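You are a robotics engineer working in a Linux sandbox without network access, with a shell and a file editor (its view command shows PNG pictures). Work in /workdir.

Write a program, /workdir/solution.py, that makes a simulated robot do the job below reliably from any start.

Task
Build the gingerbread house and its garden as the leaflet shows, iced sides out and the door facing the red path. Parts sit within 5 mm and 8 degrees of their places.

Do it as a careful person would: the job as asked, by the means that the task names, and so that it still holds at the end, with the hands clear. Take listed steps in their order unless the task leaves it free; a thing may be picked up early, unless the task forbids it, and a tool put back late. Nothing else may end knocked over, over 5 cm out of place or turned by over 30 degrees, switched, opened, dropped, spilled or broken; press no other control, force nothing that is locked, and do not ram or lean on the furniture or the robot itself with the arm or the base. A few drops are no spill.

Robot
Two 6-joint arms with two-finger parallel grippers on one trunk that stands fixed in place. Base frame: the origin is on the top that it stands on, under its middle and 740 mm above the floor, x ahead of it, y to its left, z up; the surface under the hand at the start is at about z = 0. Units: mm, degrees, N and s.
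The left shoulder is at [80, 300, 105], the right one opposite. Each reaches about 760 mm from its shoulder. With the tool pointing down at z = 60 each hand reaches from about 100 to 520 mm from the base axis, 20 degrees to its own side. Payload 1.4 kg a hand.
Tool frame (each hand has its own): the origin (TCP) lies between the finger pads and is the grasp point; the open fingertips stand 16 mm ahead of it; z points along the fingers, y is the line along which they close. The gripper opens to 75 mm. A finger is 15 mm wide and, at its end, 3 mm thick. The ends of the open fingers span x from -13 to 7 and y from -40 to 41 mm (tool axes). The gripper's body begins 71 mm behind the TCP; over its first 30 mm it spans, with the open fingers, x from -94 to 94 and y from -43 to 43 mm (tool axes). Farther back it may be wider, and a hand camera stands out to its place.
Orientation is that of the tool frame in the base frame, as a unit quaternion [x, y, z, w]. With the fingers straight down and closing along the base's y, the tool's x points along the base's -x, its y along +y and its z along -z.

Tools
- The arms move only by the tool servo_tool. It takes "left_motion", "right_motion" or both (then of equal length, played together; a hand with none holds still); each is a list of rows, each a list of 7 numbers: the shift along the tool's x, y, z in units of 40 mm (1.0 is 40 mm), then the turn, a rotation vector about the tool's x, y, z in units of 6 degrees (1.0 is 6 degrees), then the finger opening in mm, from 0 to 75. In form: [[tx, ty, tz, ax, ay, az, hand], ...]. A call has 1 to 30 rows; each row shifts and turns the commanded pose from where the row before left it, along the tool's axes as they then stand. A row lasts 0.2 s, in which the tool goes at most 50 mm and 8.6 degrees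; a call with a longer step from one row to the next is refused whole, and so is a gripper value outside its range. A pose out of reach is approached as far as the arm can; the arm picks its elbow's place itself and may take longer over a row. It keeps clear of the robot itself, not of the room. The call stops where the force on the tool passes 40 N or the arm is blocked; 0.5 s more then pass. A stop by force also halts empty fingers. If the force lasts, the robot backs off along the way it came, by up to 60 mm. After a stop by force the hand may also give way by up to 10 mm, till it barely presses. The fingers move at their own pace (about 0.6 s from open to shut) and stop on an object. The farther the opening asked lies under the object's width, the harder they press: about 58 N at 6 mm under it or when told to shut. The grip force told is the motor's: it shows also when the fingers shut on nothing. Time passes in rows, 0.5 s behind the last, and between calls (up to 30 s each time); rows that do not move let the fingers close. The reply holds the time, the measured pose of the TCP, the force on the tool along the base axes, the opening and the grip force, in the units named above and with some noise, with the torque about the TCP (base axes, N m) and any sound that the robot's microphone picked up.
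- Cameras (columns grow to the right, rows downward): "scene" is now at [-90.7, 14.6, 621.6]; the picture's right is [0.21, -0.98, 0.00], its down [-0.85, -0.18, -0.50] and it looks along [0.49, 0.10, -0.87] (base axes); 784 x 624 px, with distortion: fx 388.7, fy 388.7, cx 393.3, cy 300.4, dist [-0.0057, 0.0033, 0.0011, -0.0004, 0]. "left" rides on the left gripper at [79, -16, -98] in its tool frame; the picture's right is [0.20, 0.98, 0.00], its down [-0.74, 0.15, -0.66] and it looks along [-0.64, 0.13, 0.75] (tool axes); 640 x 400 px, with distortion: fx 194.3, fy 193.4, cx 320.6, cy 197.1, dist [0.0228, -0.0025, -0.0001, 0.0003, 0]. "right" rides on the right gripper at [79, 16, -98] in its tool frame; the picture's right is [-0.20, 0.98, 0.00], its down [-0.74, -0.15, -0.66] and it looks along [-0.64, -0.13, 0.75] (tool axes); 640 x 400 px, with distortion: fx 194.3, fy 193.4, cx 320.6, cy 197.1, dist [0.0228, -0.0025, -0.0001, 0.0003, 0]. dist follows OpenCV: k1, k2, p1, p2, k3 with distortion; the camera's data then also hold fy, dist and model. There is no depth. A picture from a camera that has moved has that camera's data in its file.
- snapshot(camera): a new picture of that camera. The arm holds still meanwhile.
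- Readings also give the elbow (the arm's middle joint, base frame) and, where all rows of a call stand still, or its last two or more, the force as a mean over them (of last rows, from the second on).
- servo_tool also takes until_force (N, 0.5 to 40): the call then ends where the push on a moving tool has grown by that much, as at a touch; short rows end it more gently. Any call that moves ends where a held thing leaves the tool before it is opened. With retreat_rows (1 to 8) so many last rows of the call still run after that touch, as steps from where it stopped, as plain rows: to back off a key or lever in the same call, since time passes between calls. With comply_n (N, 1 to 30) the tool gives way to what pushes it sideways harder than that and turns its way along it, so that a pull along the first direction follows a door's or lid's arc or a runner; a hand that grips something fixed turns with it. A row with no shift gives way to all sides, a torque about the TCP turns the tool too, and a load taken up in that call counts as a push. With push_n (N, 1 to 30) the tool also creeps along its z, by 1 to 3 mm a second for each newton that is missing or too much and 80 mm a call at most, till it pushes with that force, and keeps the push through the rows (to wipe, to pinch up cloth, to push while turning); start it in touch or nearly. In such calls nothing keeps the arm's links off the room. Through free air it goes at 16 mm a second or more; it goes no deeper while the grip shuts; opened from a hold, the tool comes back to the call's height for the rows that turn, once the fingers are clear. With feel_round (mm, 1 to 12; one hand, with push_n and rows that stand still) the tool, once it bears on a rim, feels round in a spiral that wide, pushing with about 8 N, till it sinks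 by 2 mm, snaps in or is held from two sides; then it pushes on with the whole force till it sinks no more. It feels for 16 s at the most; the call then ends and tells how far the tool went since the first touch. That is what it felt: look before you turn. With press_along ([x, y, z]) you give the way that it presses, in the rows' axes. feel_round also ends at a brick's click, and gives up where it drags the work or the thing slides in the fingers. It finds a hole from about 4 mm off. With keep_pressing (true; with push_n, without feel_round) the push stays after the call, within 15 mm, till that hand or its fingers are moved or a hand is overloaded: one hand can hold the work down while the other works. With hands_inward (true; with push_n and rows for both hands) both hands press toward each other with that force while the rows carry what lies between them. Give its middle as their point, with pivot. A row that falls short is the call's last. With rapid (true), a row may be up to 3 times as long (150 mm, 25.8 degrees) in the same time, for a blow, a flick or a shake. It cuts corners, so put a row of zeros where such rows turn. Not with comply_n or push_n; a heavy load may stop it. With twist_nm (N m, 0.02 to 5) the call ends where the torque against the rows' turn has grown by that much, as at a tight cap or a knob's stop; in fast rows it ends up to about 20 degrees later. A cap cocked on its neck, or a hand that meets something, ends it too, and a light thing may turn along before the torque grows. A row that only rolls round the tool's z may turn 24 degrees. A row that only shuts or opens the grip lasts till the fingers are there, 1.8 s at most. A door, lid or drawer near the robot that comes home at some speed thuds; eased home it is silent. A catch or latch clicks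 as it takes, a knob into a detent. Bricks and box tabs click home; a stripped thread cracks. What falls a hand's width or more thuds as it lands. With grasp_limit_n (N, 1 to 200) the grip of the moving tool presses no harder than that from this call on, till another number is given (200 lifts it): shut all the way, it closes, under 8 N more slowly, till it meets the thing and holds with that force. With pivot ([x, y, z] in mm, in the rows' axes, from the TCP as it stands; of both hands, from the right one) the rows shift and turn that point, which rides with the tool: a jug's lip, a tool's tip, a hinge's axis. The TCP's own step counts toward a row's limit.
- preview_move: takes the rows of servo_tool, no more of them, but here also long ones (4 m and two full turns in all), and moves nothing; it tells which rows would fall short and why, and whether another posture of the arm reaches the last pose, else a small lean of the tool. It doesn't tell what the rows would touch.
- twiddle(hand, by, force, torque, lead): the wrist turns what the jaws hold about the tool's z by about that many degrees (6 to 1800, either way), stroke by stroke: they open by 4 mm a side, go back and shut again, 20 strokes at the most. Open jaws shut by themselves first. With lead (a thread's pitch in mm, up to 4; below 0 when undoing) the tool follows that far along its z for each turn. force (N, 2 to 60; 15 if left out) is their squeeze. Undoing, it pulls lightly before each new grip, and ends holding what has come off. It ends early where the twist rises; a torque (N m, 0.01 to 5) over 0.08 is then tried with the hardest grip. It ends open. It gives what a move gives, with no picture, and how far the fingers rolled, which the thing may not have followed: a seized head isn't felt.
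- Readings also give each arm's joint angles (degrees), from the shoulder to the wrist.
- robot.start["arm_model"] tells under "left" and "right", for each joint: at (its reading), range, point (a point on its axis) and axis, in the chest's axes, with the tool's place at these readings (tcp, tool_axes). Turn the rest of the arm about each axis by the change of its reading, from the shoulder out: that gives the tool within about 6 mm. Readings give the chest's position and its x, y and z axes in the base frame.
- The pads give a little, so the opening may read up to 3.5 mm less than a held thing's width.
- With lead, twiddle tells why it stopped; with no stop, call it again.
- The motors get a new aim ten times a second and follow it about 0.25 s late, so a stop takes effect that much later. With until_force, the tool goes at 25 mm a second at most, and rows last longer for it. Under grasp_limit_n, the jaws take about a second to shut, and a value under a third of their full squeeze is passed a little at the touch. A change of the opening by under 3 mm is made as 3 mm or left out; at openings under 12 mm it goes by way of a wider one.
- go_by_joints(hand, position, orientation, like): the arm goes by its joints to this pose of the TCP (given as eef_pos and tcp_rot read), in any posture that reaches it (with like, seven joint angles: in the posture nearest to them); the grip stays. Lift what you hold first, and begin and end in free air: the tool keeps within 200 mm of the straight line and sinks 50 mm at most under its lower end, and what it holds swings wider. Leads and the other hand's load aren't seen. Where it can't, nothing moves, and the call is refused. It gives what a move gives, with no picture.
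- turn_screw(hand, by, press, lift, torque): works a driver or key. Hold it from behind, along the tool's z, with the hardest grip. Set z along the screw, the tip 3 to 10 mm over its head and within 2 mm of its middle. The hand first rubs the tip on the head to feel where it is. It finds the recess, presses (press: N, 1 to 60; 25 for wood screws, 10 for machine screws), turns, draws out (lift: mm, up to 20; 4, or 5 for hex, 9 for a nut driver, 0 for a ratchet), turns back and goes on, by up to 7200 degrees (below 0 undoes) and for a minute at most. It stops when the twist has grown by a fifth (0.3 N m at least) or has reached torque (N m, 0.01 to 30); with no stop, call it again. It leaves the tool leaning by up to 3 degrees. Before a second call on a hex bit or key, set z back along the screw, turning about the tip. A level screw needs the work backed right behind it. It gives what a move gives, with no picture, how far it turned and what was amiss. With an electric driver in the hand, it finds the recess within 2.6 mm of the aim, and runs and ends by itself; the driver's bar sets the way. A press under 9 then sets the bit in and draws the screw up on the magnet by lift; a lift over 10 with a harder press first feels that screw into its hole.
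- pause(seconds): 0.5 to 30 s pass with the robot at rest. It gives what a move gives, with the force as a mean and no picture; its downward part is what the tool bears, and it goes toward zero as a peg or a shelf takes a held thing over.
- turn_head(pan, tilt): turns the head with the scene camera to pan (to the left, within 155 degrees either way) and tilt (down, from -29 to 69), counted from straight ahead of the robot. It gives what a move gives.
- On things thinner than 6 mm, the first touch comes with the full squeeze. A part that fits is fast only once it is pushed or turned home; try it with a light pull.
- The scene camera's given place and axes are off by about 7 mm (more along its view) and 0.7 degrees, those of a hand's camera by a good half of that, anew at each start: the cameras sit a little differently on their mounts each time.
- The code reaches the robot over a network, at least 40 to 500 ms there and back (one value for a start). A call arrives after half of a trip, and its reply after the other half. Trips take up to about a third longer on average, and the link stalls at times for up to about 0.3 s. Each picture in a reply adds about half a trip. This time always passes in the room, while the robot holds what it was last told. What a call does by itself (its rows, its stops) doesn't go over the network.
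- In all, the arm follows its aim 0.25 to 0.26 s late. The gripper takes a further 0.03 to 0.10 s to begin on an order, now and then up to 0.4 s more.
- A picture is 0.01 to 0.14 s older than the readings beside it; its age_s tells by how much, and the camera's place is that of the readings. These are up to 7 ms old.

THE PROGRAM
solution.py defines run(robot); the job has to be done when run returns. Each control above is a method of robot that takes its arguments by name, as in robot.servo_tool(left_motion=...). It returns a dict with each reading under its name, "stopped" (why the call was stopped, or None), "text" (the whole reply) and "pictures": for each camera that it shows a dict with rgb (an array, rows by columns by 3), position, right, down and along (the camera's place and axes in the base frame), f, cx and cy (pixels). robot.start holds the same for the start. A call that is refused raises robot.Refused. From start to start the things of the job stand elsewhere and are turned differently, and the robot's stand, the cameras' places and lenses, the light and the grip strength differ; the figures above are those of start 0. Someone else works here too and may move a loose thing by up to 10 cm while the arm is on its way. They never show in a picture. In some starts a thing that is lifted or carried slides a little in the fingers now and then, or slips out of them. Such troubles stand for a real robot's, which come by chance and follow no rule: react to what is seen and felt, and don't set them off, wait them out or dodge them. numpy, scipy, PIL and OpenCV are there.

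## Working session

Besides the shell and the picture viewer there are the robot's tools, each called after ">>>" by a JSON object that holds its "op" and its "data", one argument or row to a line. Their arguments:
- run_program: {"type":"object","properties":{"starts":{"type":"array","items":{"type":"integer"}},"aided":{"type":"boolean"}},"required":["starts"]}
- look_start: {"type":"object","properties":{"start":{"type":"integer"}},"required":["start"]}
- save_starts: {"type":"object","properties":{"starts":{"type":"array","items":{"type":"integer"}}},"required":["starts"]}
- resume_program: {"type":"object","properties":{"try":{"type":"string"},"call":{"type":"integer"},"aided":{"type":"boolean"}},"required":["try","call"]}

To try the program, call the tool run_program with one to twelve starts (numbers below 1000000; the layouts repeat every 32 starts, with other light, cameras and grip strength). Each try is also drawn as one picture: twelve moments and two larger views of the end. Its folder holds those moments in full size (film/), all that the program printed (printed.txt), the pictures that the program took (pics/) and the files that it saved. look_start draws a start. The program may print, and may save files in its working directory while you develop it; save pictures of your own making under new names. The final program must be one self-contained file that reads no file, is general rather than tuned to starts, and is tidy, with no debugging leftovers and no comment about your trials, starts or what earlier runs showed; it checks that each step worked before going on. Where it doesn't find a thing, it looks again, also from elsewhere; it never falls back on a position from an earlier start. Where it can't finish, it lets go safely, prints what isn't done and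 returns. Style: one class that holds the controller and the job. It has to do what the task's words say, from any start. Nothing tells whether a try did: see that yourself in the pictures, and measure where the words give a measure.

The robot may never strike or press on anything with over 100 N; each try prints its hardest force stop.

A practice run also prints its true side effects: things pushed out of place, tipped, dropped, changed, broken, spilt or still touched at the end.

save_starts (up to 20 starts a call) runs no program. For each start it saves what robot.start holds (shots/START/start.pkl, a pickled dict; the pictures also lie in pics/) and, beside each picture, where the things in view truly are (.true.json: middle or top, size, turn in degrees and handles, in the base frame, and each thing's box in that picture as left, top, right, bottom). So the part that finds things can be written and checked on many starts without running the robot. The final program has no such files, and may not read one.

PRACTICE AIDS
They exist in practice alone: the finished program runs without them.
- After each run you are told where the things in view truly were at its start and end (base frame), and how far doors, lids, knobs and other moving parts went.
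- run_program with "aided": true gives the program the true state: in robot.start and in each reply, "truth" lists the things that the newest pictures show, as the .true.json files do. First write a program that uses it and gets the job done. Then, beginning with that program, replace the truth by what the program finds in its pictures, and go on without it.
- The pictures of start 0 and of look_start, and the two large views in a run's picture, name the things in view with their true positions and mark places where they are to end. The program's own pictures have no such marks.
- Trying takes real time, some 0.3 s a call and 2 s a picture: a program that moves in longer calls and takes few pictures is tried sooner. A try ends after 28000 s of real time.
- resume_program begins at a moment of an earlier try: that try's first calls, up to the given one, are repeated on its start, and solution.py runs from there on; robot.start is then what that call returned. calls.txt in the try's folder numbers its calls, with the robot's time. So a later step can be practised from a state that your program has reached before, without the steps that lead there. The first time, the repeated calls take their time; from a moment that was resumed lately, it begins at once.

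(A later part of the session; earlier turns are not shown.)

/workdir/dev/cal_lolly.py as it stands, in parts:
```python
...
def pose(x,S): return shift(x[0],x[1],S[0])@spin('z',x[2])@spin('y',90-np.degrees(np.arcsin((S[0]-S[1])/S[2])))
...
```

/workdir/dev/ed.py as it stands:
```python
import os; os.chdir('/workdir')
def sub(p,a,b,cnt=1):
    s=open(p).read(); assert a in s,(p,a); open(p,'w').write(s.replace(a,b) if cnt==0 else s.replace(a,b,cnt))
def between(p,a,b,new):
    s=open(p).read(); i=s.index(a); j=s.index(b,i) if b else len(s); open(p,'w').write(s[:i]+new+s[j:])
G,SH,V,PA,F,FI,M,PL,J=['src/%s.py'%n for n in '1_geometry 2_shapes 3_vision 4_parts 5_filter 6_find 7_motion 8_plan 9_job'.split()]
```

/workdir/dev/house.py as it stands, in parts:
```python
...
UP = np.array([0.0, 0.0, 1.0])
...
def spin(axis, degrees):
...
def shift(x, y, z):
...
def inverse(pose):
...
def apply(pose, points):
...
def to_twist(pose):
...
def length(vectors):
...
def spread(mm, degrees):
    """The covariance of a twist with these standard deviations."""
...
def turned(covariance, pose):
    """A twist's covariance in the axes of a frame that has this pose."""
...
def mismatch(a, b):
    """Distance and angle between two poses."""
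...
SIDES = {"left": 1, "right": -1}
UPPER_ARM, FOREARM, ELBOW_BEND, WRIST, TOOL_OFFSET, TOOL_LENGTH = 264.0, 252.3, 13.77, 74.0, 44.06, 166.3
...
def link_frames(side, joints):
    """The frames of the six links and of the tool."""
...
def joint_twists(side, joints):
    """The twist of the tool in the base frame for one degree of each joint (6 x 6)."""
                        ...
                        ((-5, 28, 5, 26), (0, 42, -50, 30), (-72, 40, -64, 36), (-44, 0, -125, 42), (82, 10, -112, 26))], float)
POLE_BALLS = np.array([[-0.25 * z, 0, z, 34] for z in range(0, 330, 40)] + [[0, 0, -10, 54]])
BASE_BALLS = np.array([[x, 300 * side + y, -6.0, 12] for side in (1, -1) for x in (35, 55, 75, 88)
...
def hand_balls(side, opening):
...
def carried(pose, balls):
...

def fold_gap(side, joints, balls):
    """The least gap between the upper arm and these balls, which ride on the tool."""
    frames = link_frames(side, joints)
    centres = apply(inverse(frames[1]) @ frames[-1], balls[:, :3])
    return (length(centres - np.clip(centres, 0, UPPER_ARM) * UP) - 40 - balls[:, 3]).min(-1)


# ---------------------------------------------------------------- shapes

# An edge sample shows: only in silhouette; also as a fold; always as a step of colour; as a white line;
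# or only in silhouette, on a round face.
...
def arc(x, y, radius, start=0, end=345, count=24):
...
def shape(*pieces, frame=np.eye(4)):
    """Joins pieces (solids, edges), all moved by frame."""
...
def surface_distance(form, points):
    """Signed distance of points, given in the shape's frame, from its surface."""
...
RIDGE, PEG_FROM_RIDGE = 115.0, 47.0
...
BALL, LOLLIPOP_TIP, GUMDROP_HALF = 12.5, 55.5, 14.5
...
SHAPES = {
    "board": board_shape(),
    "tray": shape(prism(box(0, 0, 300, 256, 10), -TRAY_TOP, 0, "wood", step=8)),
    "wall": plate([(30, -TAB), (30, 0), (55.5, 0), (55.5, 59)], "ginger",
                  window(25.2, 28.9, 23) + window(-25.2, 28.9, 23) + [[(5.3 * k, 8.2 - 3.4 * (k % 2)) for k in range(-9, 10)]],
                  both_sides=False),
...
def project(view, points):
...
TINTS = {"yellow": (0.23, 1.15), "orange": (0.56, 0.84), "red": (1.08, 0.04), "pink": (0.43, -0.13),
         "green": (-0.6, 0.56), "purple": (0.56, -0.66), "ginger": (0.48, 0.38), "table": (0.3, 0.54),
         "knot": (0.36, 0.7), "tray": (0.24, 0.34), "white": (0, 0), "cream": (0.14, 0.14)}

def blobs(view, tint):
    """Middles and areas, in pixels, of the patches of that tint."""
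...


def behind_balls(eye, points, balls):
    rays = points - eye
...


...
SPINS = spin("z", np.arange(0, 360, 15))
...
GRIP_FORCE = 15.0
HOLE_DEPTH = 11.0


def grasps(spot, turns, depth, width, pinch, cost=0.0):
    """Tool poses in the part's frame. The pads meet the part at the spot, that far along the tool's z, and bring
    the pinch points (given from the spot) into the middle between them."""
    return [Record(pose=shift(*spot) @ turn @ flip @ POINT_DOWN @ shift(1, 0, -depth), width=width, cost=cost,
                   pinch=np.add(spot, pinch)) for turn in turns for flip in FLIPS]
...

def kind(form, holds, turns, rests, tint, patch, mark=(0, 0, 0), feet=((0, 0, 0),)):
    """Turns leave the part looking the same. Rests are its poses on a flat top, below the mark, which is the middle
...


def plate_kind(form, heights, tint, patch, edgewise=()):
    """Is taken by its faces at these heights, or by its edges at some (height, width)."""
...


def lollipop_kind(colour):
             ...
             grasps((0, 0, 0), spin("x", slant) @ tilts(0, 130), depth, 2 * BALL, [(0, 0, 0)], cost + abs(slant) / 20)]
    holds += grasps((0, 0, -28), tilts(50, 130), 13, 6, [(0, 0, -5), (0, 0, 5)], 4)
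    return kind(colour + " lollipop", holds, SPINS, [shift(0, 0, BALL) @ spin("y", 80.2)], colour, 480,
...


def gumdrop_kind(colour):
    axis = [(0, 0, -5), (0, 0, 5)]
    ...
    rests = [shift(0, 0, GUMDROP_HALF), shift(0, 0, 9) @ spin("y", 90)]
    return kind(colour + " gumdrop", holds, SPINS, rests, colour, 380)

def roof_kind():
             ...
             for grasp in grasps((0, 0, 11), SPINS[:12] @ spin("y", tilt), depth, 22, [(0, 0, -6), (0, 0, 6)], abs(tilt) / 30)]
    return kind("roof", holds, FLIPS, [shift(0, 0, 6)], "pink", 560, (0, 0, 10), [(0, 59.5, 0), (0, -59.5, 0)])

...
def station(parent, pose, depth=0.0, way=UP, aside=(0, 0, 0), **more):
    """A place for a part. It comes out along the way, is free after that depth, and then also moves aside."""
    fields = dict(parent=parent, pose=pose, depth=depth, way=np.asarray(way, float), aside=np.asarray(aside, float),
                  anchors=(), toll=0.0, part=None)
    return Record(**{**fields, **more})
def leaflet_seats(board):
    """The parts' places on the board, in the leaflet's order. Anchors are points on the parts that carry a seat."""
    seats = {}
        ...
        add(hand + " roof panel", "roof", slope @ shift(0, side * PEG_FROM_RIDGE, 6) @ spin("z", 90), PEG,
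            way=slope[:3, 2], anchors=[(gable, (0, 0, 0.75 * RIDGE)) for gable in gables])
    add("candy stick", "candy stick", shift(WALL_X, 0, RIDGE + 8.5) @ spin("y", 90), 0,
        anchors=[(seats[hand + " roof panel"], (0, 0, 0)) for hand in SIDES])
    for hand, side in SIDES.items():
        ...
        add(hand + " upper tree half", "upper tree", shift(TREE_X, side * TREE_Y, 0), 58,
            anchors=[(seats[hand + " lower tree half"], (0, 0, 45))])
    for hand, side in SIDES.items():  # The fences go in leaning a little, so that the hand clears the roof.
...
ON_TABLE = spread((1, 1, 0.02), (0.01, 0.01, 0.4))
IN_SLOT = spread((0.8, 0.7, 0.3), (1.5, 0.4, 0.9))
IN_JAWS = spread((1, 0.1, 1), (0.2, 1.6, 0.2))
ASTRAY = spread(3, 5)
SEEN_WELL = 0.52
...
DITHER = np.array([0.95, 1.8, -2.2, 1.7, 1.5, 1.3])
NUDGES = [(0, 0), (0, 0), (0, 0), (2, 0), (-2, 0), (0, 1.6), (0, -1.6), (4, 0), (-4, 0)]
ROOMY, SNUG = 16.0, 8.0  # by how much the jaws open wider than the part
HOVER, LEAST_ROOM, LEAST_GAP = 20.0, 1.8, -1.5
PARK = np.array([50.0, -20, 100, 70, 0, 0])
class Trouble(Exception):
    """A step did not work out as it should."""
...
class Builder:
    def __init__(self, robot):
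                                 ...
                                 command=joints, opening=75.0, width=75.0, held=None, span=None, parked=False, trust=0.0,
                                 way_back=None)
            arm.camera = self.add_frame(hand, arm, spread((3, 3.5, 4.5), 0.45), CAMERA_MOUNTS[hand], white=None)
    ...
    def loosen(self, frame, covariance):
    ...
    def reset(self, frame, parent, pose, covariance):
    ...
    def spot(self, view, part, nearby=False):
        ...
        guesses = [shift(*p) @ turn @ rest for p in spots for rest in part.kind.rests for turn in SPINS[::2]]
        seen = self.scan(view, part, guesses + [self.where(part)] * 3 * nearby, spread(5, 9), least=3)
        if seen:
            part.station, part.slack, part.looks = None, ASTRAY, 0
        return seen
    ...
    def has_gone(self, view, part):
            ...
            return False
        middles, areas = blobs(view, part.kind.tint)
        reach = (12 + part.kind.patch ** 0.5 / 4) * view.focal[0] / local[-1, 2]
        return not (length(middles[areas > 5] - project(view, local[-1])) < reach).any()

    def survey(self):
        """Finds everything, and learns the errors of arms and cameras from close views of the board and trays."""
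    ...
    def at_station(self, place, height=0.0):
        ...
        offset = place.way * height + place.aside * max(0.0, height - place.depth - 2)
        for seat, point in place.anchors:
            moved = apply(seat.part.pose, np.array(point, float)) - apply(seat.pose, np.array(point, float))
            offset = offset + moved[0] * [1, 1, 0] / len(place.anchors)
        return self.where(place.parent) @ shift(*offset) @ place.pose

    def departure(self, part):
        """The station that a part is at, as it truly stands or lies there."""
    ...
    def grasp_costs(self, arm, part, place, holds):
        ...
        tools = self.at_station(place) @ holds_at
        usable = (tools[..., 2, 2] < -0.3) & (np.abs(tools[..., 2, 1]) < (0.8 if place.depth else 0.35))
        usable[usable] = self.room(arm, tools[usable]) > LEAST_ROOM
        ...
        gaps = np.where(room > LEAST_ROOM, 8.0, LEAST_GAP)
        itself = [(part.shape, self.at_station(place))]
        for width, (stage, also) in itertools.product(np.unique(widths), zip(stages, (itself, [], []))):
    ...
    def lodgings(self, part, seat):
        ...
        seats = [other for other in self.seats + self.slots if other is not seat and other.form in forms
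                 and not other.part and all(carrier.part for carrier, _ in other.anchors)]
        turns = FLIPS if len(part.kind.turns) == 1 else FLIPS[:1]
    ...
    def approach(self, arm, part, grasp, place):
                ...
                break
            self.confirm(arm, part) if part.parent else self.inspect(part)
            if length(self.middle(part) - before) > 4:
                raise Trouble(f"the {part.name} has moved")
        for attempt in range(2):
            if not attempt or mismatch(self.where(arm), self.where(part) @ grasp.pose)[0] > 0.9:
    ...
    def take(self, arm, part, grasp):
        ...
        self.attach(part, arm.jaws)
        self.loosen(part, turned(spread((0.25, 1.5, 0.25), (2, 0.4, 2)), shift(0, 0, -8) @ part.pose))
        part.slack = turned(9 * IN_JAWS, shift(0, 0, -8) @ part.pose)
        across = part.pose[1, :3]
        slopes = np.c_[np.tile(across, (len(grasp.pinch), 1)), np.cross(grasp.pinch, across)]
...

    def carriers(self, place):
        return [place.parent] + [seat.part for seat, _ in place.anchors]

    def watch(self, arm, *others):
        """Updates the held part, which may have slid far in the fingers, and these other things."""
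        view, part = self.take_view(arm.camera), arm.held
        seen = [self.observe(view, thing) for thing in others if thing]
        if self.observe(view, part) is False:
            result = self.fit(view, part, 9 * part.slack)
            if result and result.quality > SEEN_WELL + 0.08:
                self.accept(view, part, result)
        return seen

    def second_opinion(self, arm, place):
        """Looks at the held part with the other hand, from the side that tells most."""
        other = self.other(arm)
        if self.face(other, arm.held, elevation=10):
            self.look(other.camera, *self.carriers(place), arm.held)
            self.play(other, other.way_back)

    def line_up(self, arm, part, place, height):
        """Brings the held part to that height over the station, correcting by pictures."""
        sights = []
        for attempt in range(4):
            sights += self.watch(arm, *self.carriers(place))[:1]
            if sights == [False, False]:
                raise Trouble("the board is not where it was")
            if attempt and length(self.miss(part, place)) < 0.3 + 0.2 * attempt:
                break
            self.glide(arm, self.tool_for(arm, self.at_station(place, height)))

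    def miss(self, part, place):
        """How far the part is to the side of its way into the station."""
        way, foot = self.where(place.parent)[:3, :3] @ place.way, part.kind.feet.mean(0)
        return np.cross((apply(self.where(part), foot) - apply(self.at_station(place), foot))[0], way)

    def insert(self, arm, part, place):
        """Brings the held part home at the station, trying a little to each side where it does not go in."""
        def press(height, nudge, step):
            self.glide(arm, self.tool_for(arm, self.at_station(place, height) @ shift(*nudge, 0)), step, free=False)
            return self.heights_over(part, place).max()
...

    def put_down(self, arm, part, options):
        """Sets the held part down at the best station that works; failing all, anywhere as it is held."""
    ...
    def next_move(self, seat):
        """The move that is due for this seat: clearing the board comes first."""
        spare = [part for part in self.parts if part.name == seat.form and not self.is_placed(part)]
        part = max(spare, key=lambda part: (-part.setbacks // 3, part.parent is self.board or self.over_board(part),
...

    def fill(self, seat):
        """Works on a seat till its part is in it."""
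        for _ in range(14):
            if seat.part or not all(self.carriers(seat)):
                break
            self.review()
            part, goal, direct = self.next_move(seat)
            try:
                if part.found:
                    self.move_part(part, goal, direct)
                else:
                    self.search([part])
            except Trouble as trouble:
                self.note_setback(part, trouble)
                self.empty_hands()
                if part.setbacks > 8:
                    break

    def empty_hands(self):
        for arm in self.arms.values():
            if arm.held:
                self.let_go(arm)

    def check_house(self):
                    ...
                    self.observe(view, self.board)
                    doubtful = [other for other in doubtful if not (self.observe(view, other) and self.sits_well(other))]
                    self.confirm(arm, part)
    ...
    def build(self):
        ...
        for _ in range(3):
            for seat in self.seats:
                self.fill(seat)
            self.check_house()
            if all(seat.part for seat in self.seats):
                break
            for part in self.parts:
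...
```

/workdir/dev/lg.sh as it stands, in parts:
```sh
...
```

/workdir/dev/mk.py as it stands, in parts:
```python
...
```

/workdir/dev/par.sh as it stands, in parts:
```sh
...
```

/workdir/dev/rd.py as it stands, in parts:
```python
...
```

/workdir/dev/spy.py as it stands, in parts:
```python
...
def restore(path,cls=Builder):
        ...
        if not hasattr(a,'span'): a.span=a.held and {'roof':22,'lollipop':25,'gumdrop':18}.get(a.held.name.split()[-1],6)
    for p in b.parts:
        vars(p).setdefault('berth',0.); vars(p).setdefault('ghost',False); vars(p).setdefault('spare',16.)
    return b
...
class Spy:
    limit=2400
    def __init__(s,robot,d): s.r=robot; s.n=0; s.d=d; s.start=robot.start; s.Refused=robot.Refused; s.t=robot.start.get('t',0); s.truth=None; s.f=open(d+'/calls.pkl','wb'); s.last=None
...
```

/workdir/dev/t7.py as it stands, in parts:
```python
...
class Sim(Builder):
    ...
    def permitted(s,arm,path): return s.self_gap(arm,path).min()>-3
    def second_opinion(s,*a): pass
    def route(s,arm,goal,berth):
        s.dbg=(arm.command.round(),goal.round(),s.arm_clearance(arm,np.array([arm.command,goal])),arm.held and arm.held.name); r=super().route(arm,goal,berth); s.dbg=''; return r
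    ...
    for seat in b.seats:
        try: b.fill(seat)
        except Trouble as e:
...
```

```bash
cd /workdir/dev; ./lg.sh 7697 1672 1690 | head -30; python - <<'E'
from sh import *
d=logdir('7697'); C=calls(d)
for n in (1673,1674,1675,1676,1679,1682,1686,2225,2226,2230):
    print(n,C[n][1],[(t['centre'],t['tilt'],t['yaw']) for t in C[n][3].get('truth') or [] if t['name']=='roof panel'])
E
python sh.py 7697 1679 1682 s=1 "crop=(0,0,640,400)" fit=0
```

```text
 1672 settle glide left 12 at [133.1 103.1 25.5] lag [-0.7 -1.8 2.3] F [-1. -0.3 0.] w 20.1 
 1672 height [1.1 1.5] of 0 [-2.2 -0. 1.3 -0.2 0.8 0.]
 1673 see left roof True [n302 q0.78 e114 b-0,-0,0, n301 q0.82 e124 b-0,-0,0] d [0. 0. -0. 0. -0.1 -0.1]
 1673 height [1.7 2.1] of 0 [-2.2 -0.1 1.9 -0.2 0.6 0.]
 1673 release roof table err [-2.2 -0.1 1.9 -0.2 0.6 0.]
 1674 grip release left 1 at [131.6 103.7 25.9] lag [-2.3 -1.2 2.7] F [-0.4 -0.6 0.5] w 36.0 
 1675 settle glide left 13 at [133.6 103.1 53.9] lag [-0.3 -1.7 1.3] F [-0.1 0.3 0.] w 36.0 
1675 t3446 PUT roof > table [-2.2 -0.1 1.9 -0.2 0.6 0.]
1676 t3446 MOVE roof [394.7 244.9 31.3]
 1678 travel reaches left 26 at [411.5 257.5 130.] lag [0.4 -1.6 6.8] F [1.1 -0.6 2.5] w 36.0 
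 1681 travel reaches left 4 at [379.5 260.1 135.6] lag [2.3 1. 1.3] F [4. -2.4 2.6] w 36.0 
1682 t3458 TROUBLE the roof is not where it was seen
 1685 travel park left 15 at [212.9 488.2 221.5] lag [-1.2 -0.2 -2.3] F [0.7 -0.8 -3.7] w 36.0 
1673 snapshot [([140.0, 98.0, 13.0], 0, -112.0), ([383.0, 241.0, 63.0], 52, -90.0)]
1674 servo_tool [([140.0, 98.0, 13.0], 0, -112.0), ([383.0, 241.0, 63.0], 52, -90.0)]
1675 servo_tool [([140.0, 98.0, 13.0], 0, -112.0), ([383.0, 241.0, 63.0], 52, -90.0)]
1676 snapshot [([140.0, 98.0, 13.0], 0, -112.0), ([383.0, 241.0, 63.0], 52, -90.0)]
1679 snapshot [([140.0, 98.0, 13.0], 0, -112.0), ([383.0, 241.0, 63.0], 52, -90.0)]
1682 snapshot [([140.0, 98.0, 13.0], 0, -112.0), ([383.0, 241.0, 63.0], 52, -90.0)]
1686 turn_head [([140.0, 98.0, 13.0], 0, -112.0), ([383.0, 241.0, 63.0], 52, -90.0)]
2225 servo_tool [([142.0, 97.0, 13.0], 0, 66.0), ([384.0, 241.0, 63.0], 52, -90.0)]
2226 snapshot [([142.0, 97.0, 13.0], 0, 66.0), ([384.0, 241.0, 63.0], 52, -90.0)]
2230 snapshot [([142.0, 97.0, 13.0], 0, 66.0), ([384.0, 241.0, 63.0], 52, -90.0)]
```

View /tmp/v.png

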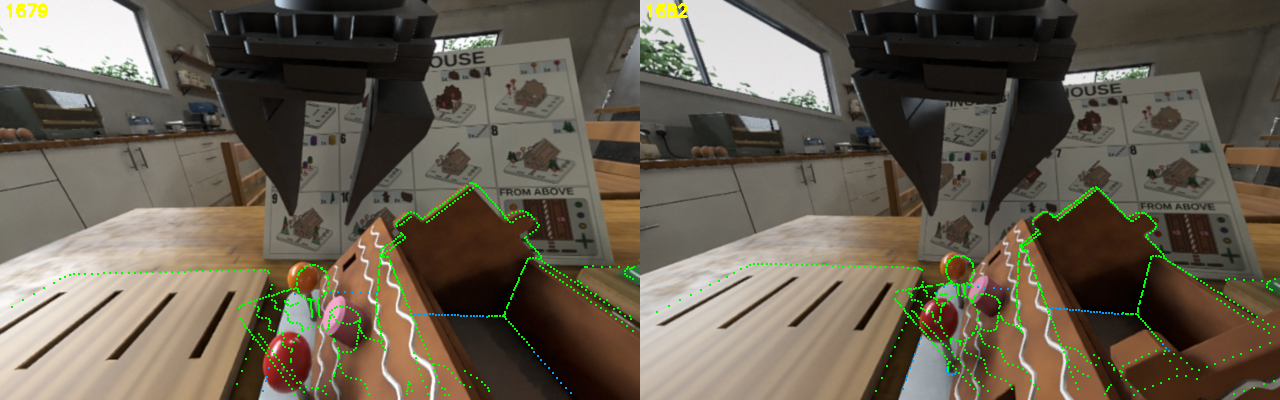

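```bash
cd /workdir/dev; ./lg.sh 7697 1248 1256 | head; python - <<'E'
from sh import *
d=logdir('7697'); C=calls(d); b=restore(d+'/s1251.gz'); a=b.arms['left']; p=a.held
print(tw(a.jaws.pose@p.pose),p.berth,p.spare,a.width,[ (q.name,b.middle(q)) for q in b.loose_parts()])
hold=[Record(pose=inverse(a.jaws.pose@p.pose),width=a.width,cost=0)]
for k in range(3):
    P=b.resting_places(p,30,p.kind.rests); print(len(P),[(pl.pose[:2,3].round(),b.grasp_costs(a,p,pl,hold)[:,0].round()) for pl in P[:6]])
    print(np.isfinite([b.grasp_costs(a,p,pl,hold)[:,0] for pl in P]).sum())
pl=P[0]; T=b.at_station(pl)@p.kind.turns@hold[0].pose; print(T[:,2,:3].round(2), b.room(a,T))
E
```

```text
 1248 see left board True [n122 q0.84 e52 b-1,-0, n122 q0.84 e54 b-1,-0] d [-0.4 -1.9 0. -0.2 0. -0.2]
 1248 see left roof True [n288 q0.83 e123 b-1,0,0, n291 q0.83 e123 b-0,0,0] d [-0. 0. 0. 0. -0. 0.]
 1248 height [8.9 10.3] of 11 [2.1 -2.2 9.6 -0.7 -1.6 -0.5]
 1249 settle glide left 12 at [364.8 219.2 131.7] lag [-1.8 0.4 -0.6] F [-2.5 2.2 -2.2] w 20.1 
 1250 settle glide left 11 at [366.9 229. 141.8] lag [0.2 -0.4 -1.] F [-0.7 0.9 -1.9] w 20.1 
1250 t2564 TROUBLE the roof does not go in
1251 t2564 TROUBLE cannot put the roof down
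 1252 settle glide left 11 at [367.5 230.4 127.6] lag [0.7 1.4 0.7] F [0.6 -0.4 -0.7] w 20.1 
 1253 settle glide left 9 at [366.7 229. 124.8] lag [-0.4 -0.6 0.5] F [-1.1 0.3 -1.1] w 20.1 
 1254 grip let_go left 1 at [366.7 228.8 125.1] lag [-0.2 -0.5 0.5] F [-1.3 0.7 -1.] w 34.1 
[ -10.5   -0.7   15.6 -155.2   18.5  -73.9] 0.0 16.0 20.1 [('roof', array([116.5, 108.2,  15. ]))]
30 [(array([310., 450.]), array([inf, inf])), (array([256., 468.]), array([inf, inf])), (array([344., 439.]), array([inf, inf])), (array([349., 433.]), array([inf, inf])), (array([335., 465.]), array([inf, inf])), (array([365., 456.]), array([inf, inf]))]
0
30 [(array([341., 432.]), array([inf, inf])), (array([296., 451.]), array([inf, inf])), (array([359., 422.]), array([inf, inf])), (array([324., 421.]), array([inf, inf])), (array([273., 409.]), array([inf, inf])), (array([270., 424.]), array([inf, inf]))]
0
30 [(array([377., 427.]), array([inf, inf])), (array([334., 457.]), array([inf, inf])), (array([346., 443.]), array([inf, inf])), (array([377., 470.]), array([inf, inf])), (array([368., 424.]), array([inf, inf])), (array([341., 388.]), array([inf, inf]))]
0
[[ 0.8  0.  -0.6]
 [ 0.8  0.  -0.6]] [-44.6 -59.2]
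```

```bash
cd /workdir/dev; cp -r ../src ../src_019; cat > e1.py <<'E'
from ed import *
# --- self contact
sub(G,'''POLE_BALLS = np.array([[-0.25 * z, 0, z, 34] for z in range(0, 330, 40)] + [[0, 0, -10, 54]])''',
 '''POLE_BALLS = np.array([[-0.25 * z, 0, z, 34] for z in range(0, 330, 40)] + [[0, 0, z, 52] for z in (-8, 140, 180)])''')
between(G,'def fold_gap','','''def fold_gap(side, joints, balls):
    """The least gap between the arm's two long links and these balls, which ride on the tool."""
    frames, gaps = link_frames(side, joints), []
    for link, reach, radius, near in ((1, UPPER_ARM, 40, balls), (2, FOREARM, 56, balls[balls[:, 2] > -120])):
        centres = apply(inverse(frames[link]) @ frames[-1], near[:, :3])
        gaps.append((length(centres - np.clip(centres, 0, reach) * UP) - radius - near[:, 3]).min(-1))
    return np.minimum(*gaps)


''')
# --- kinds
sub(PA,'''HOLE_DEPTH = 11.0
''','''HOLE_DEPTH = 11.0
CAMERA_SIGHT = np.array([-0.6, 0, 0.8])  # from a hand's camera to its fingertips
# Offsets in a part's x and y that are tried in turn till it goes in.
NUDGES = [(0, 0), (0, 0), (0, 0), (2, 0), (-2, 0), (0, 1.6), (0, -1.6), (4, 0), (-4, 0)]
NUDGES_ROUND = [(0, 0), (0, 0), (0, 0), *arc(0, 0, 1.8, 0, 600, 6), (0, 0)]
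NUDGES_ACROSS = [(0, y) for y in (0, 0, -1.2, 1.2, 0, -0.6, 0.6, -2.4, 2.4, -1.8, 1.8)]
''')
sub(PA,'arc(0, 0, 1.8, 0, 600, 6)','arc(0, 0, 1.8, 0, 300, 6)[[0, 3, 1, 4, 2, 5]]')
sub(F,'''NUDGES = [(0, 0), (0, 0), (0, 0), (2, 0), (-2, 0), (0, 1.6), (0, -1.6), (4, 0), (-4, 0)]
''','')
between(PA,'def kind(','def plate_kind','''def kind(form, holds, turns, rests, tint, patch, mark=(0, 0, 0), feet=((0, 0, 0),), **more):
    """Turns leave the part looking the same. Rests are its poses on a flat top, below the mark, which is the middle
    of a patch (mm2) of that tint. Its seat bears it at the feet, and may be a tight fit, with more leeway along some
    of the part's axes. The wobble is by how many degrees the part may turn any way in the jaws."""
    def fits(grasp):
        balls = carried(grasp.pose, hand_balls(1, grasp.width + 3))
        return (surface_distance(SHAPES[form], balls[:, :3]) > balls[:, 3]).all()
    fields = dict(grasps=list(filter(fits, holds)), turns=turns, rests=rests, tint=tint, patch=patch, wobble=0.0,
                  mark=np.array(mark, float), feet=np.array(feet, float), tight=False, leeway=1.0, nudges=NUDGES)
    return Record(**{**fields, **more})


''')
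between(PA,'    holds += grasps((0, 0, -28)','def gumdrop_kind','''    for grasp in holds:  # The ball should not hide the stick.
        grasp.cost += 3 * (-grasp.pose[2, :3] @ CAMERA_SIGHT > 0.9)
    return kind(colour + " lollipop", holds, SPINS, [shift(0, 0, BALL) @ spin("y", 80.2)], colour, 480,
                feet=[(0, 0, HOLE_DEPTH - LOLLIPOP_TIP)], wobble=4.0, tight=True, nudges=NUDGES_ROUND)


''')
sub(PA,'''SPINS, rests, colour, 380)''','''SPINS, rests, colour, 380, wobble=1.0)''')
sub(PA,'''(0, 0, 10), [(0, 59.5, 0), (0, -59.5, 0)])''','''(0, 0, 10), [(0, 59.5, 0), (0, -59.5, 0)],
                wobble=1.5, tight=True, leeway=np.array([3.0, 1, 1]), nudges=NUDGES_ACROSS)''')
sub(PA,'''    """A place for a part. It comes out along the way, is free after that depth, and then also moves aside."""''',
'''    """A place for a part. It comes out along the way, is free after that depth, and then also moves aside. The place
    needs other seats to be filled; with an anchor, it shifts with that point of their parts."""''')
sub(PA,'anchors=(), toll','needs=[], anchor=None, toll')
sub(PA,''' in the leaflet's order. Anchors are points on the parts that carry a seat."""''',''' in the leaflet's order."""''')
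sub(PA,'''way=slope[:3, 2], anchors=[(gable, (0, 0, 0.75 * RIDGE)) for gable in gables])''','''way=slope[:3, 2], needs=gables)''')
sub(PA,'''anchors=[(seats[hand + " roof panel"], (0, 0, 0)) for hand in SIDES])''','''needs=[seats[hand + " roof panel"] for hand in SIDES], anchor=0 * UP)''')
sub(PA,'''anchors=[(seats[hand + " lower tree half"], (0, 0, 45))])''','''needs=[seats[hand + " lower tree half"]], anchor=45 * UP)''')
sub(PL,'''        for seat, point in place.anchors:
            moved = apply(seat.part.pose, np.array(point, float)) - apply(seat.pose, np.array(point, float))
            offset = offset + moved[0] * [1, 1, 0] / len(place.anchors)
''','''        for seat in place.needs if place.anchor is not None else ():
            moved = apply(seat.part.pose, place.anchor) - apply(seat.pose, place.anchor)
            offset = offset + moved[0] * [1, 1, 0] / len(place.needs)
''')
sub(PL,'all(carrier.part for carrier, _ in other.anchors)]','self.is_ready(other)]')
sub(PL,'''    def departure(self, part):''','''    def is_ready(self, place):
        return all(seat.part for seat in place.needs)

    def departure(self, part):''')
sub(PL,'''        itself = [(part.shape, self.at_station(place))]''','''        itself = [] if arm.held is part else [(part.shape, self.at_station(place))]''')
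sub(PL,'(0.8 if place.depth else 0.35)','(0.8 if place.depth else 0.42)')
# --- finding
between(V,'def blobs','def behind_balls','''def tinted(view, tint):
    """A mask of the pixels that have that tint."""
    if "tints" not in view.maps:
        ratios = -np.diff(np.log(view.image / view.camera.white + 0.05), axis=-1)
        view.maps["tints"] = cdist(ratios.reshape(-1, 2) * [1.6, 1], np.array(list(TINTS.values())) * [1.6, 1]).argmin(1)
    mask = (view.maps["tints"] == list(TINTS).index(tint)).reshape(view.image.shape[:2]).astype(np.uint8)
    return cv2.morphologyEx(cv2.morphologyEx(mask, cv2.MORPH_OPEN, np.ones((2, 2))), cv2.MORPH_CLOSE, np.ones((5, 5)))


def blobs(view, tint):
    """Middles and areas, in pixels, of the patches of that tint."""
    _, _, stats, middles = cv2.connectedComponentsWithStats(tinted(view, tint))
    return middles[1:], stats[1:, cv2.CC_STAT_AREA]


''')
between(FI,'        middles, areas = blobs(view, part.kind.tint)\n        reach','    def survey','''        pixels = np.argwhere(tinted(view, part.kind.tint))[:, ::-1]
        return (length(pixels - project(view, local[-1])) < 17 * view.focal[0] / local[-1, 2]).sum() < 6

''')
sub(FI,'''        seen = self.scan(view, part, guesses + [self.where(part)] * 3 * nearby, spread(5, 9), least=3)''',
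'''        if nearby or part.ghost:  # It may still stand in its slot, leaning.
            guesses += list(self.where(part) @ spin("x", [0, 0, 0, 18, -18]))
        seen = self.scan(view, part, guesses, spread(5, 9), least=3)''')
sub(FI,'part.station, part.slack, part.looks = None, ASTRAY, 0','part.station, part.slack, part.looks, part.ghost = None, ASTRAY, 0, False')
sub(F,'way_back=None)','way_back=None, witness=False)')
sub(F,'HOVER, LEAST_ROOM, LEAST_GAP = 20.0, 1.8, -1.5','''HOVER, POISE = 20.0, 5.0  # heights over a seat's mouth at which a part arrives and is lined up
LEAST_ROOM, LEAST_GAP = 1.8, -1.5
SHOULDER, SHOULDER_LAG = np.eye(6)[1], 0.6''')
# --- handling
sub(J,'''        self.loosen(part, turned(spread((0.25, 1.5, 0.25), (2, 0.4, 2)), shift(0, 0, -8) @ part.pose))
        part.slack = turned(9 * IN_JAWS, shift(0, 0, -8) @ part.pose)
''','''        wobble, at_pads = spread(0, part.kind.wobble), shift(0, 0, -8) @ part.pose
        self.loosen(part, turned(spread((0.25, 1.5, 0.25), (2, 0.4, 2)) + wobble, at_pads))
        part.slack = turned(9 * IN_JAWS + 2 * wobble, at_pads)
''')
between(J,'    def carriers','    def put_down','''    def carriers(self, place):
        return [place.parent] + [seat.part for seat in place.needs if place.anchor is not None]

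    def watch(self, arm, *others):
        """Updates these things and the held part, which may have slid far in the fingers; also from the other hand
        if that is a witness. Tells what was seen of the first thing."""
        part, sights = arm.held, []
        for viewer in [arm] + [self.other(arm)] * self.other(arm).witness:
            view = self.take_view(viewer.camera)
            sights += [self.observe(view, thing) for thing in others if thing][:1]
            if self.observe(view, part) is False:
                result = self.fit(view, part, 9 * part.slack)
                if result and result.quality > SEEN_WELL + 0.08:
                    self.accept(view, part, result)
        return sights

    def dismiss(self, arm):
        """Takes a witness back the way it came."""
        if arm.witness:
            arm.witness = False
            self.play(arm, arm.way_back)
            arm.parked = True

    def foot(self, part, pose):
        return apply(pose, part.kind.feet.mean(0))[0]

    def dip(self, arm, part, place):
        """The joint degrees and the shift of the part's foot for each mm that it rises out of the station when the
        shoulder alone turns. Friction then holds the other joints, so this way is exact."""
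        twist = joint_twists(arm.side, arm.joints) @ SHOULDER
        speed = twist[:3] + np.cross(twist[3:], self.foot(part, self.where(part)))
        rate = speed @ self.where(place.parent)[:3, :3] @ place.way
        return SHOULDER / rate, speed / rate

    def line_up(self, arm, part, place, nudge, witnessed):
        """Poises the held part over the station, correcting by pictures."""
        way, sights, other = self.where(place.parent)[:3, :3] @ place.way, [], self.other(arm)
        for attempt in range(4):
            if attempt == 1 and witnessed and not other.witness:
                other.witness = self.face(other, part, elevation=10)
            sights += self.watch(arm, *self.carriers(place))
            if attempt == 1 and sights and False in sights and True not in sights:
                before = self.middle(place.parent)
                self.review()
                if length(self.middle(place.parent) - before) > 6:
                    raise Trouble(f"the {place.parent.name} is not where it was")
            lead = self.dip(arm, part, place)[1] if part.kind.tight and place.depth else way
            goal = shift(*(lead - way) * (POISE + 1)) @ self.at_station(place, place.depth + POISE) @ shift(*nudge, 0)
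            miss = self.foot(part, self.where(part)) - self.foot(part, goal)
            if attempt and length((miss - lead * (miss @ way)) @ goal[:3, :3] / part.kind.leeway) < 0.3 + 0.2 * attempt:
                break
            self.glide(arm, self.tool_for(arm, goal))

    def press_home(self, arm, part, place, nudge):
        """Lowers the poised part into the station, unless it is blocked at the mouth; tells whether it is home."""
        def press(height, offset, step):
            self.glide(arm, self.tool_for(arm, self.at_station(place, height) @ shift(*offset, 0)), step, free=False)

        def height():
            return self.heights_over(part, place).max()

        if place.depth and part.kind.tight:
            per_mm = self.dip(arm, part, place)[0]
            lowered = arm.command - per_mm * (self.heights_over(part, place).mean() - place.depth + 3) + SHOULDER * SHOULDER_LAG
            self.play(arm, np.linspace(arm.command, lowered, 6)[1:])
            press(place.depth - 6.5, nudge, 1.8)
            self.loosen(part, part.slack / 16)
            self.watch(arm, place.parent)
        elif place.depth:
            if place.aside.any():
                press(place.depth + 2, nudge, 3)
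            press(place.depth - 8, nudge, 1.8)
        if place.depth and height() > place.depth - 2.2:
            return False
        for _ in range(3):
            press(-1, (0, 0), 2 + place.depth / 20)
            self.watch(arm, place.parent)
            if not place.depth or height() > 4 or self.lean(part, place) < 1.5:
                break
        return height() < (4 if place.depth else 6)

    def insert(self, arm, part, place):
        """Brings the held part home at the station, trying a little to each side where it does not go in."""
        self.make_room(arm)
        hover, home = (self.aim(arm, self.tool_for(arm, self.at_station(place, h))) for h in (place.depth + HOVER, 0))
        self.travel(arm, hover, settle=True, beyond=[home])
        try:
            for attempt, nudge in enumerate(part.kind.nudges if place.depth else NUDGES[:2]):
                self.line_up(arm, part, place, nudge, witnessed=place.depth and (attempt or part.kind.tight))
                if self.press_home(arm, part, place, nudge):
                    return self.dismiss(self.other(arm))
                if place.parent:
                    self.loosen(place.parent, ON_TABLE / 4)
                self.glide(arm, self.tool_for(arm, self.at_station(place, place.depth + POISE)), 4)
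                self.loosen(part, part.slack / 16)
                if attempt % 4 == 3:
                    self.dismiss(self.other(arm))
            raise Trouble(f"the {part.name} does not go in")
        except Trouble:
            self.dismiss(self.other(arm))
            self.glide(arm, self.arm_pose(arm, hover))
            raise

    def lodge(self, part, place):
        """Notes that the part sits at the station, with the play that it has there."""
        at_foot = shift(*-part.kind.feet.mean(0))
        play = spread(0.8, 3.5) if len(part.kind.turns) > 2 else IN_SLOT
        self.reset(part, place.parent, inverse(self.where(place.parent)) @ self.at_station(place), turned(play, at_foot))
        part.station, place.part, part.slack = place, part, turned(LOOSE_IN_SEAT, at_foot)

    def release(self, arm, part, place):
        """Lets go of the part, first with the jaws close enough to keep it from tipping; draws back and checks that
        it stays."""
        back = self.withdrawn(arm, part, place, self.arm_pose(arm, arm.command))
        if place.parent:
            self.lodge(part, place)
        else:
            self.attach(part, None)
            self.loosen(part, ASTRAY / 2)
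            part.station, place.part, part.slack = place, part, ASTRAY
        arm.held, arm.trust, part.looks = None, 0.0, 0
        for opening in (max(arm.span + 4, 12.5), arm.span + part.spare - 1):
            self.grip(arm, min(opening, 75))
        self.glide(arm, back)
        if place.parent:
            self.confirm(arm, part)

    def lean(self, part, place):
        """By how many degrees the part's z axis is off the station's."""
        cosines = part.kind.turns[:, 2, 2] * (self.where(part)[:3, 2] @ self.at_station(place)[:3, 2])
        return np.degrees(np.arccos(min(cosines.max(), 1)))

    def sits_well(self, part, place):
        """Whether the part is estimated to be at the station."""
        pose, target = self.where(part), self.at_station(place)
        offset = cdist(apply(pose, part.kind.feet), apply(target, part.kind.feet)).min(1).max()
        if len(part.kind.turns) > 2:
            return offset < 4.5 and self.lean(part, place) < 12
        return offset < 4.5 and min(mismatch(pose @ turn, target)[1] for turn in part.kind.turns) < 8

    def confirm(self, arm, part):
        """Checks by pictures, if need be from other sides, that the part stands at its station."""
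        sights = []
        for attempt in range(4):
            if attempt and not self.face(arm, part):
                break
            sights.append(self.look(arm.camera, part.parent, part))
            if sights[-1] and self.sits_well(part, part.station):
                return
        if len(sights) - sights.count(None) > 1:
            self.stray(part)
            part.found = sights.count(True) > 1
            raise Trouble(f"the {part.name} does not sit in its place")

''')
sub(F,'ASTRAY = spread(3, 5)','LOOSE_IN_SEAT = spread((1, 1, 3), (5, 5, 2))\nASTRAY = spread(3, 5)')
sub(J,'''            self.inspect(part)
        origin =''','''            self.inspect(part)
            if direct and self.sits_well(part, seat):
                return self.lodge(part, seat)
        origin =''')
sub(J,'''        spare = [part for part in self.parts if part.name == seat.form and not self.is_placed(part)]''','''        if seat.part:
            return seat.part, seat, True
        spare = [part for part in self.parts if part.name == seat.form and not self.is_placed(part)]''')
between(J,'    def fill(','    def empty_hands','''    def fill(self, seat):
        """Works on a seat till its part is in it; a lollipop that leans in its hole is set in anew."""
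        retouches = 2 * ("lollipop" in seat.form)
        while seat.tries and self.is_ready(seat):
            if seat.part and not (retouches and self.lean(seat.part, seat) > 4.5):
                break
            retouches, seat.tries = retouches - bool(seat.part), seat.tries - 1
            self.review()
            part, goal, direct = self.next_move(seat)
            try:
                for other in seat.needs if part.setbacks else ():
                    self.confirm(self.nearer_arm(self.middle(other.part)), other.part)
                if part.found:
                    self.move_part(part, goal, direct)
                else:
                    self.search([part])
            except Trouble as trouble:
                self.note_setback(part, trouble)
                self.empty_hands()
                if part.setbacks > 8:
                    seat.tries = 0

''')
sub(J,'self.sits_well(other))]','self.sits_well(other, other.station))]')
sub(J,'''            for seat in self.seats:
                self.fill(seat)
            self.check_house()''','''            for seat in self.seats:
                seat.tries = 14
            while due := [seat for seat in self.seats if not seat.part and seat.tries and self.is_ready(seat)]:
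                self.fill(due[0])
            self.check_house()''')
sub('dev/t7.py','    def second_opinion(s,*a): pass\n','    def dismiss(s,a): a.witness=False\n    def face(s,*a,**k): return False\n')
sub('dev/t7.py','        try: b.fill(seat)','        seat.tries=14\n        try: b.fill(seat)')
sub('dev/spy.py','limit=2400','limit=2000')
sub('dev/spy.py','most=14','most=10')
sub('dev/spy.py','''    for p in b.parts:
''','''    for a in b.arms.values(): vars(a).setdefault('witness',False)
    for x in b.seats+b.slots+[p.station for p in b.parts if p.station]:
        if hasattr(x,'anchors'):
            x.needs=[a for a,_ in x.anchors]; x.anchor=np.array(x.anchors[0][1],float) if x.anchors and x.form!='roof' else None; x.tries=14; del x.anchors
    for p in b.parts:
''')
E
python e1.py && python mk.py && python -V && Q=1 timeout 560 ./par.sh t7.py "1 3 13" "5 6 9"
```

```text
Python 3.13.15
1 roof:l24~T wall:l19~back ga orangel:R43~T redloll:r27~T uppertr:r27~right u  [] 66s
3 roof:l24~T yellowg:l19~T wall:l19~back ga orangel:l30~T redloll:r37~T uppertr:r26~right u  [] 82s
13 yellowg:r18~T wall:l19~front g redloll:R39~T  [] 56s
5 roof:r25~T wall:r20~front g !the right arm would meet the robot  [] 16s
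6 roof:l24~T yellowg:l19~T wall:l20~front g backgab:l31~front g redloll:r32~T uppertr:r26~right u  [] 62s
9 roof:l24~T wall:l20~back ga orangel:r57~T uppertr:r26~right u  [] 42s
```

```bash
cd /workdir/dev; cat > t_rw.py <<'E'
from sh import *
def tr(C,n,name): return [t for t in C[n][3].get('truth') or [] if t['name']==name]
def go1(k):
    d=logdir(k); C=calls(d); L=open(d+'/log.txt').read().split('\n')
    # first hover of each roof insertion
    starts=[]; held=False
    H=[int(l.split()[0]) for l in L if ' height ' in l and 'of 11' in l]
    T=[int(l.split()[0]) for l in L if 'settle travel' in l]
    for t in T:
        if not os.path.exists('%s/s%04d.gz'%(d,t+1)): continue
        h=[x for x in H if x>t]
        if not h or h[0]-t>22 or [x for x in T if t<x<h[0]]: continue
        b=restore('%s/s%04d.gz'%(d,t+1)); A=[a for a in b.arms.values() if a.held and a.held.name=='roof']
        if not A: continue
        S=[n for n in range(t+1,h[0]) if C[n][1]=='snapshot']; out=[]
        for var in 'AB':
            b=restore('%s/s%04d.gz'%(d,t+1)); a=b.arms[A[0].name]; p=a.held; G=[s.part for s in b.seats if 'gable' in s.name]
            for g in G:
                b.reset(g,b.board,g.station.pose,spread((.7,.6,.3),(.3,.3,.8))); g.slack=None
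            for n in range(t+1,S[-1]+1):
                if C[n][1]=='servo_tool': b.read(C[n][3])
                if n not in S: continue
                pic=load('%s/p%04d.gz'%(d,n)); cam=C[n][2]['camera']
                class R:
                    def snapshot(s,camera): return {'pictures':{camera:pic}}
                b.robot=R(); v=b.take_view(b.arms[cam].camera)
                for x in [b.board]+G*(var=='B')+[p]: b.observe(v,x)
            n=S[-1]; B=tr(C,n,'snow board'); RR=tr(C,n,'roof panel')
            if not B or not RR: break
            Bp=shift(*B[0]['centre'])@shift(0,0,9)@spin('z',to_twist(b.where(b.board))[5]/DEGREE)
            r=min(RR,key=lambda t:length(t['centre']-b.middle(p))); true=apply(inverse(Bp),np.array(r['centre']))[0]+[.9,0,0]
            est=apply(inverse(b.where(b.board))@b.where(p),np.array([0,0,6.5]))[0]
            out.append('%s %s sd %s'%(var,est-true,np.sqrt(np.diag(b.doubt(p,b.board))[:3]).round(2).tolist()))
        print(k,t,len(S),a.name[0],' '.join(out),flush=True)
for k in sys.argv[1:]: go1(k)
E
timeout 560 ./par.sh t_rw.py "7712 7717 7732 7721" "7697"
```

```text
7712 672 6 l A [2.8 0.1 0.9] sd [0.22, 0.34, 0.39] B [2.8 0.2 0.9] sd [0.22, 0.24, 0.32]
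7712 772 6 l A [3.  0.3 1.1] sd [0.25, 0.35, 0.45] B [2.7 0.1 0.9] sd [0.24, 0.26, 0.37]
7712 819 6 r A [-1.3 -1.6  0.3] sd [0.29, 0.24, 0.3] B [-1.3 -1.6  0.3] sd [0.26, 0.22, 0.29]
7717 824 6 l A [ 0.2 -0.2  0.1] sd [0.29, 0.22, 0.31] B [ 0.2 -0.3  0. ] sd [0.25, 0.2, 0.29]
7717 870 5 r A [ 0.9 -0.8 -0.1] sd [0.25, 0.25, 0.32] B [ 0.8 -0.6 -0.1] sd [0.24, 0.23, 0.29]
7732 506 6 l A [ 0.4 -0.   0.3] sd [0.32, 0.23, 0.37] B [0.6 0.3 0.2] sd [0.28, 0.21, 0.33]
7732 669 5 l A [-1.   0.2  0.7] sd [0.32, 0.23, 0.34] B [-0.6  0.7  1.5] sd [0.31, 0.24, 0.37]
7732 824 6 l A [-0.4  0.8  1.3] sd [0.31, 0.24, 0.36] B [-0.4  0.7  1.2] sd [0.27, 0.22, 0.33]
7732 966 6 l A [ 0.5 -0.5 -0.3] sd [0.3, 0.23, 0.31] B [ 0.5 -0.4 -0.1] sd [0.26, 0.21, 0.29]
7732 1012 6 r A [ 0.3 -1.5  0.2] sd [0.2, 0.25, 0.31] B [ 0.3 -1.5  0.2] sd [0.19, 0.23, 0.3]
7721 617 5 l A [ 0.5 -1.  -0.3] sd [0.23, 0.26, 0.33] B [ 0.4 -1.1 -0.2] sd [0.21, 0.22, 0.31]
7697 677 6 l A [ 0.7 -0.3  1.9] sd [0.36, 0.24, 0.39] B [ 0.8 -0.3  0.6] sd [0.28, 0.21, 0.31]
7697 829 6 l A [ 1.   0.1 -1.2] sd [0.24, 0.21, 0.4] B [ 1.1  0.2 -1. ] sd [0.22, 0.19, 0.38]
7697 982 6 l A [ 1.6 -0.9 -0.3] sd [0.23, 0.2, 0.37] B [ 1.6 -0.8 -0.3] sd [0.21, 0.18, 0.34]
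7697 1130 6 l A [ 1.7 -0.7 -0.9] sd [0.22, 0.21, 0.38] B [ 1.6 -0.5 -0.7] sd [0.2, 0.19, 0.36]
7697 1278 5 l A [ 0.4 -1.2  0.3] sd [0.41, 0.35, 0.65] B [ 0.3 -0.8 -0. ] sd [0.38, 0.33, 0.63]
7697 1397 5 l A [ 0.7 -0.7  0.4] sd [0.32, 0.25, 0.34] B [ 1.2 -0.3  1. ] sd [0.3, 0.26, 0.36]
7697 1546 6 l A [ 2.2  0.5 -0.5] sd [0.29, 0.24, 0.42] B [ 2.2  0.5 -0.5] sd [0.27, 0.22, 0.41]
7697 1813 6 l A [ 2.6  1.  -0.6] sd [0.29, 0.23, 0.43] B [ 2.3  0.9 -0.2] sd [0.29, 0.22, 0.44]
7697 1964 6 l A [ 1.8 -0.2 -0.1] sd [0.31, 0.25, 0.3] B [ 1.5 -0.3  0.3] sd [0.27, 0.22, 0.27]
7697 2097 6 l A [ 1.5 -1.3 -0.1] sd [0.45, 0.26, 0.59] B [ 1.4 -1.2 -0.1] sd [0.43, 0.25, 0.58]
```

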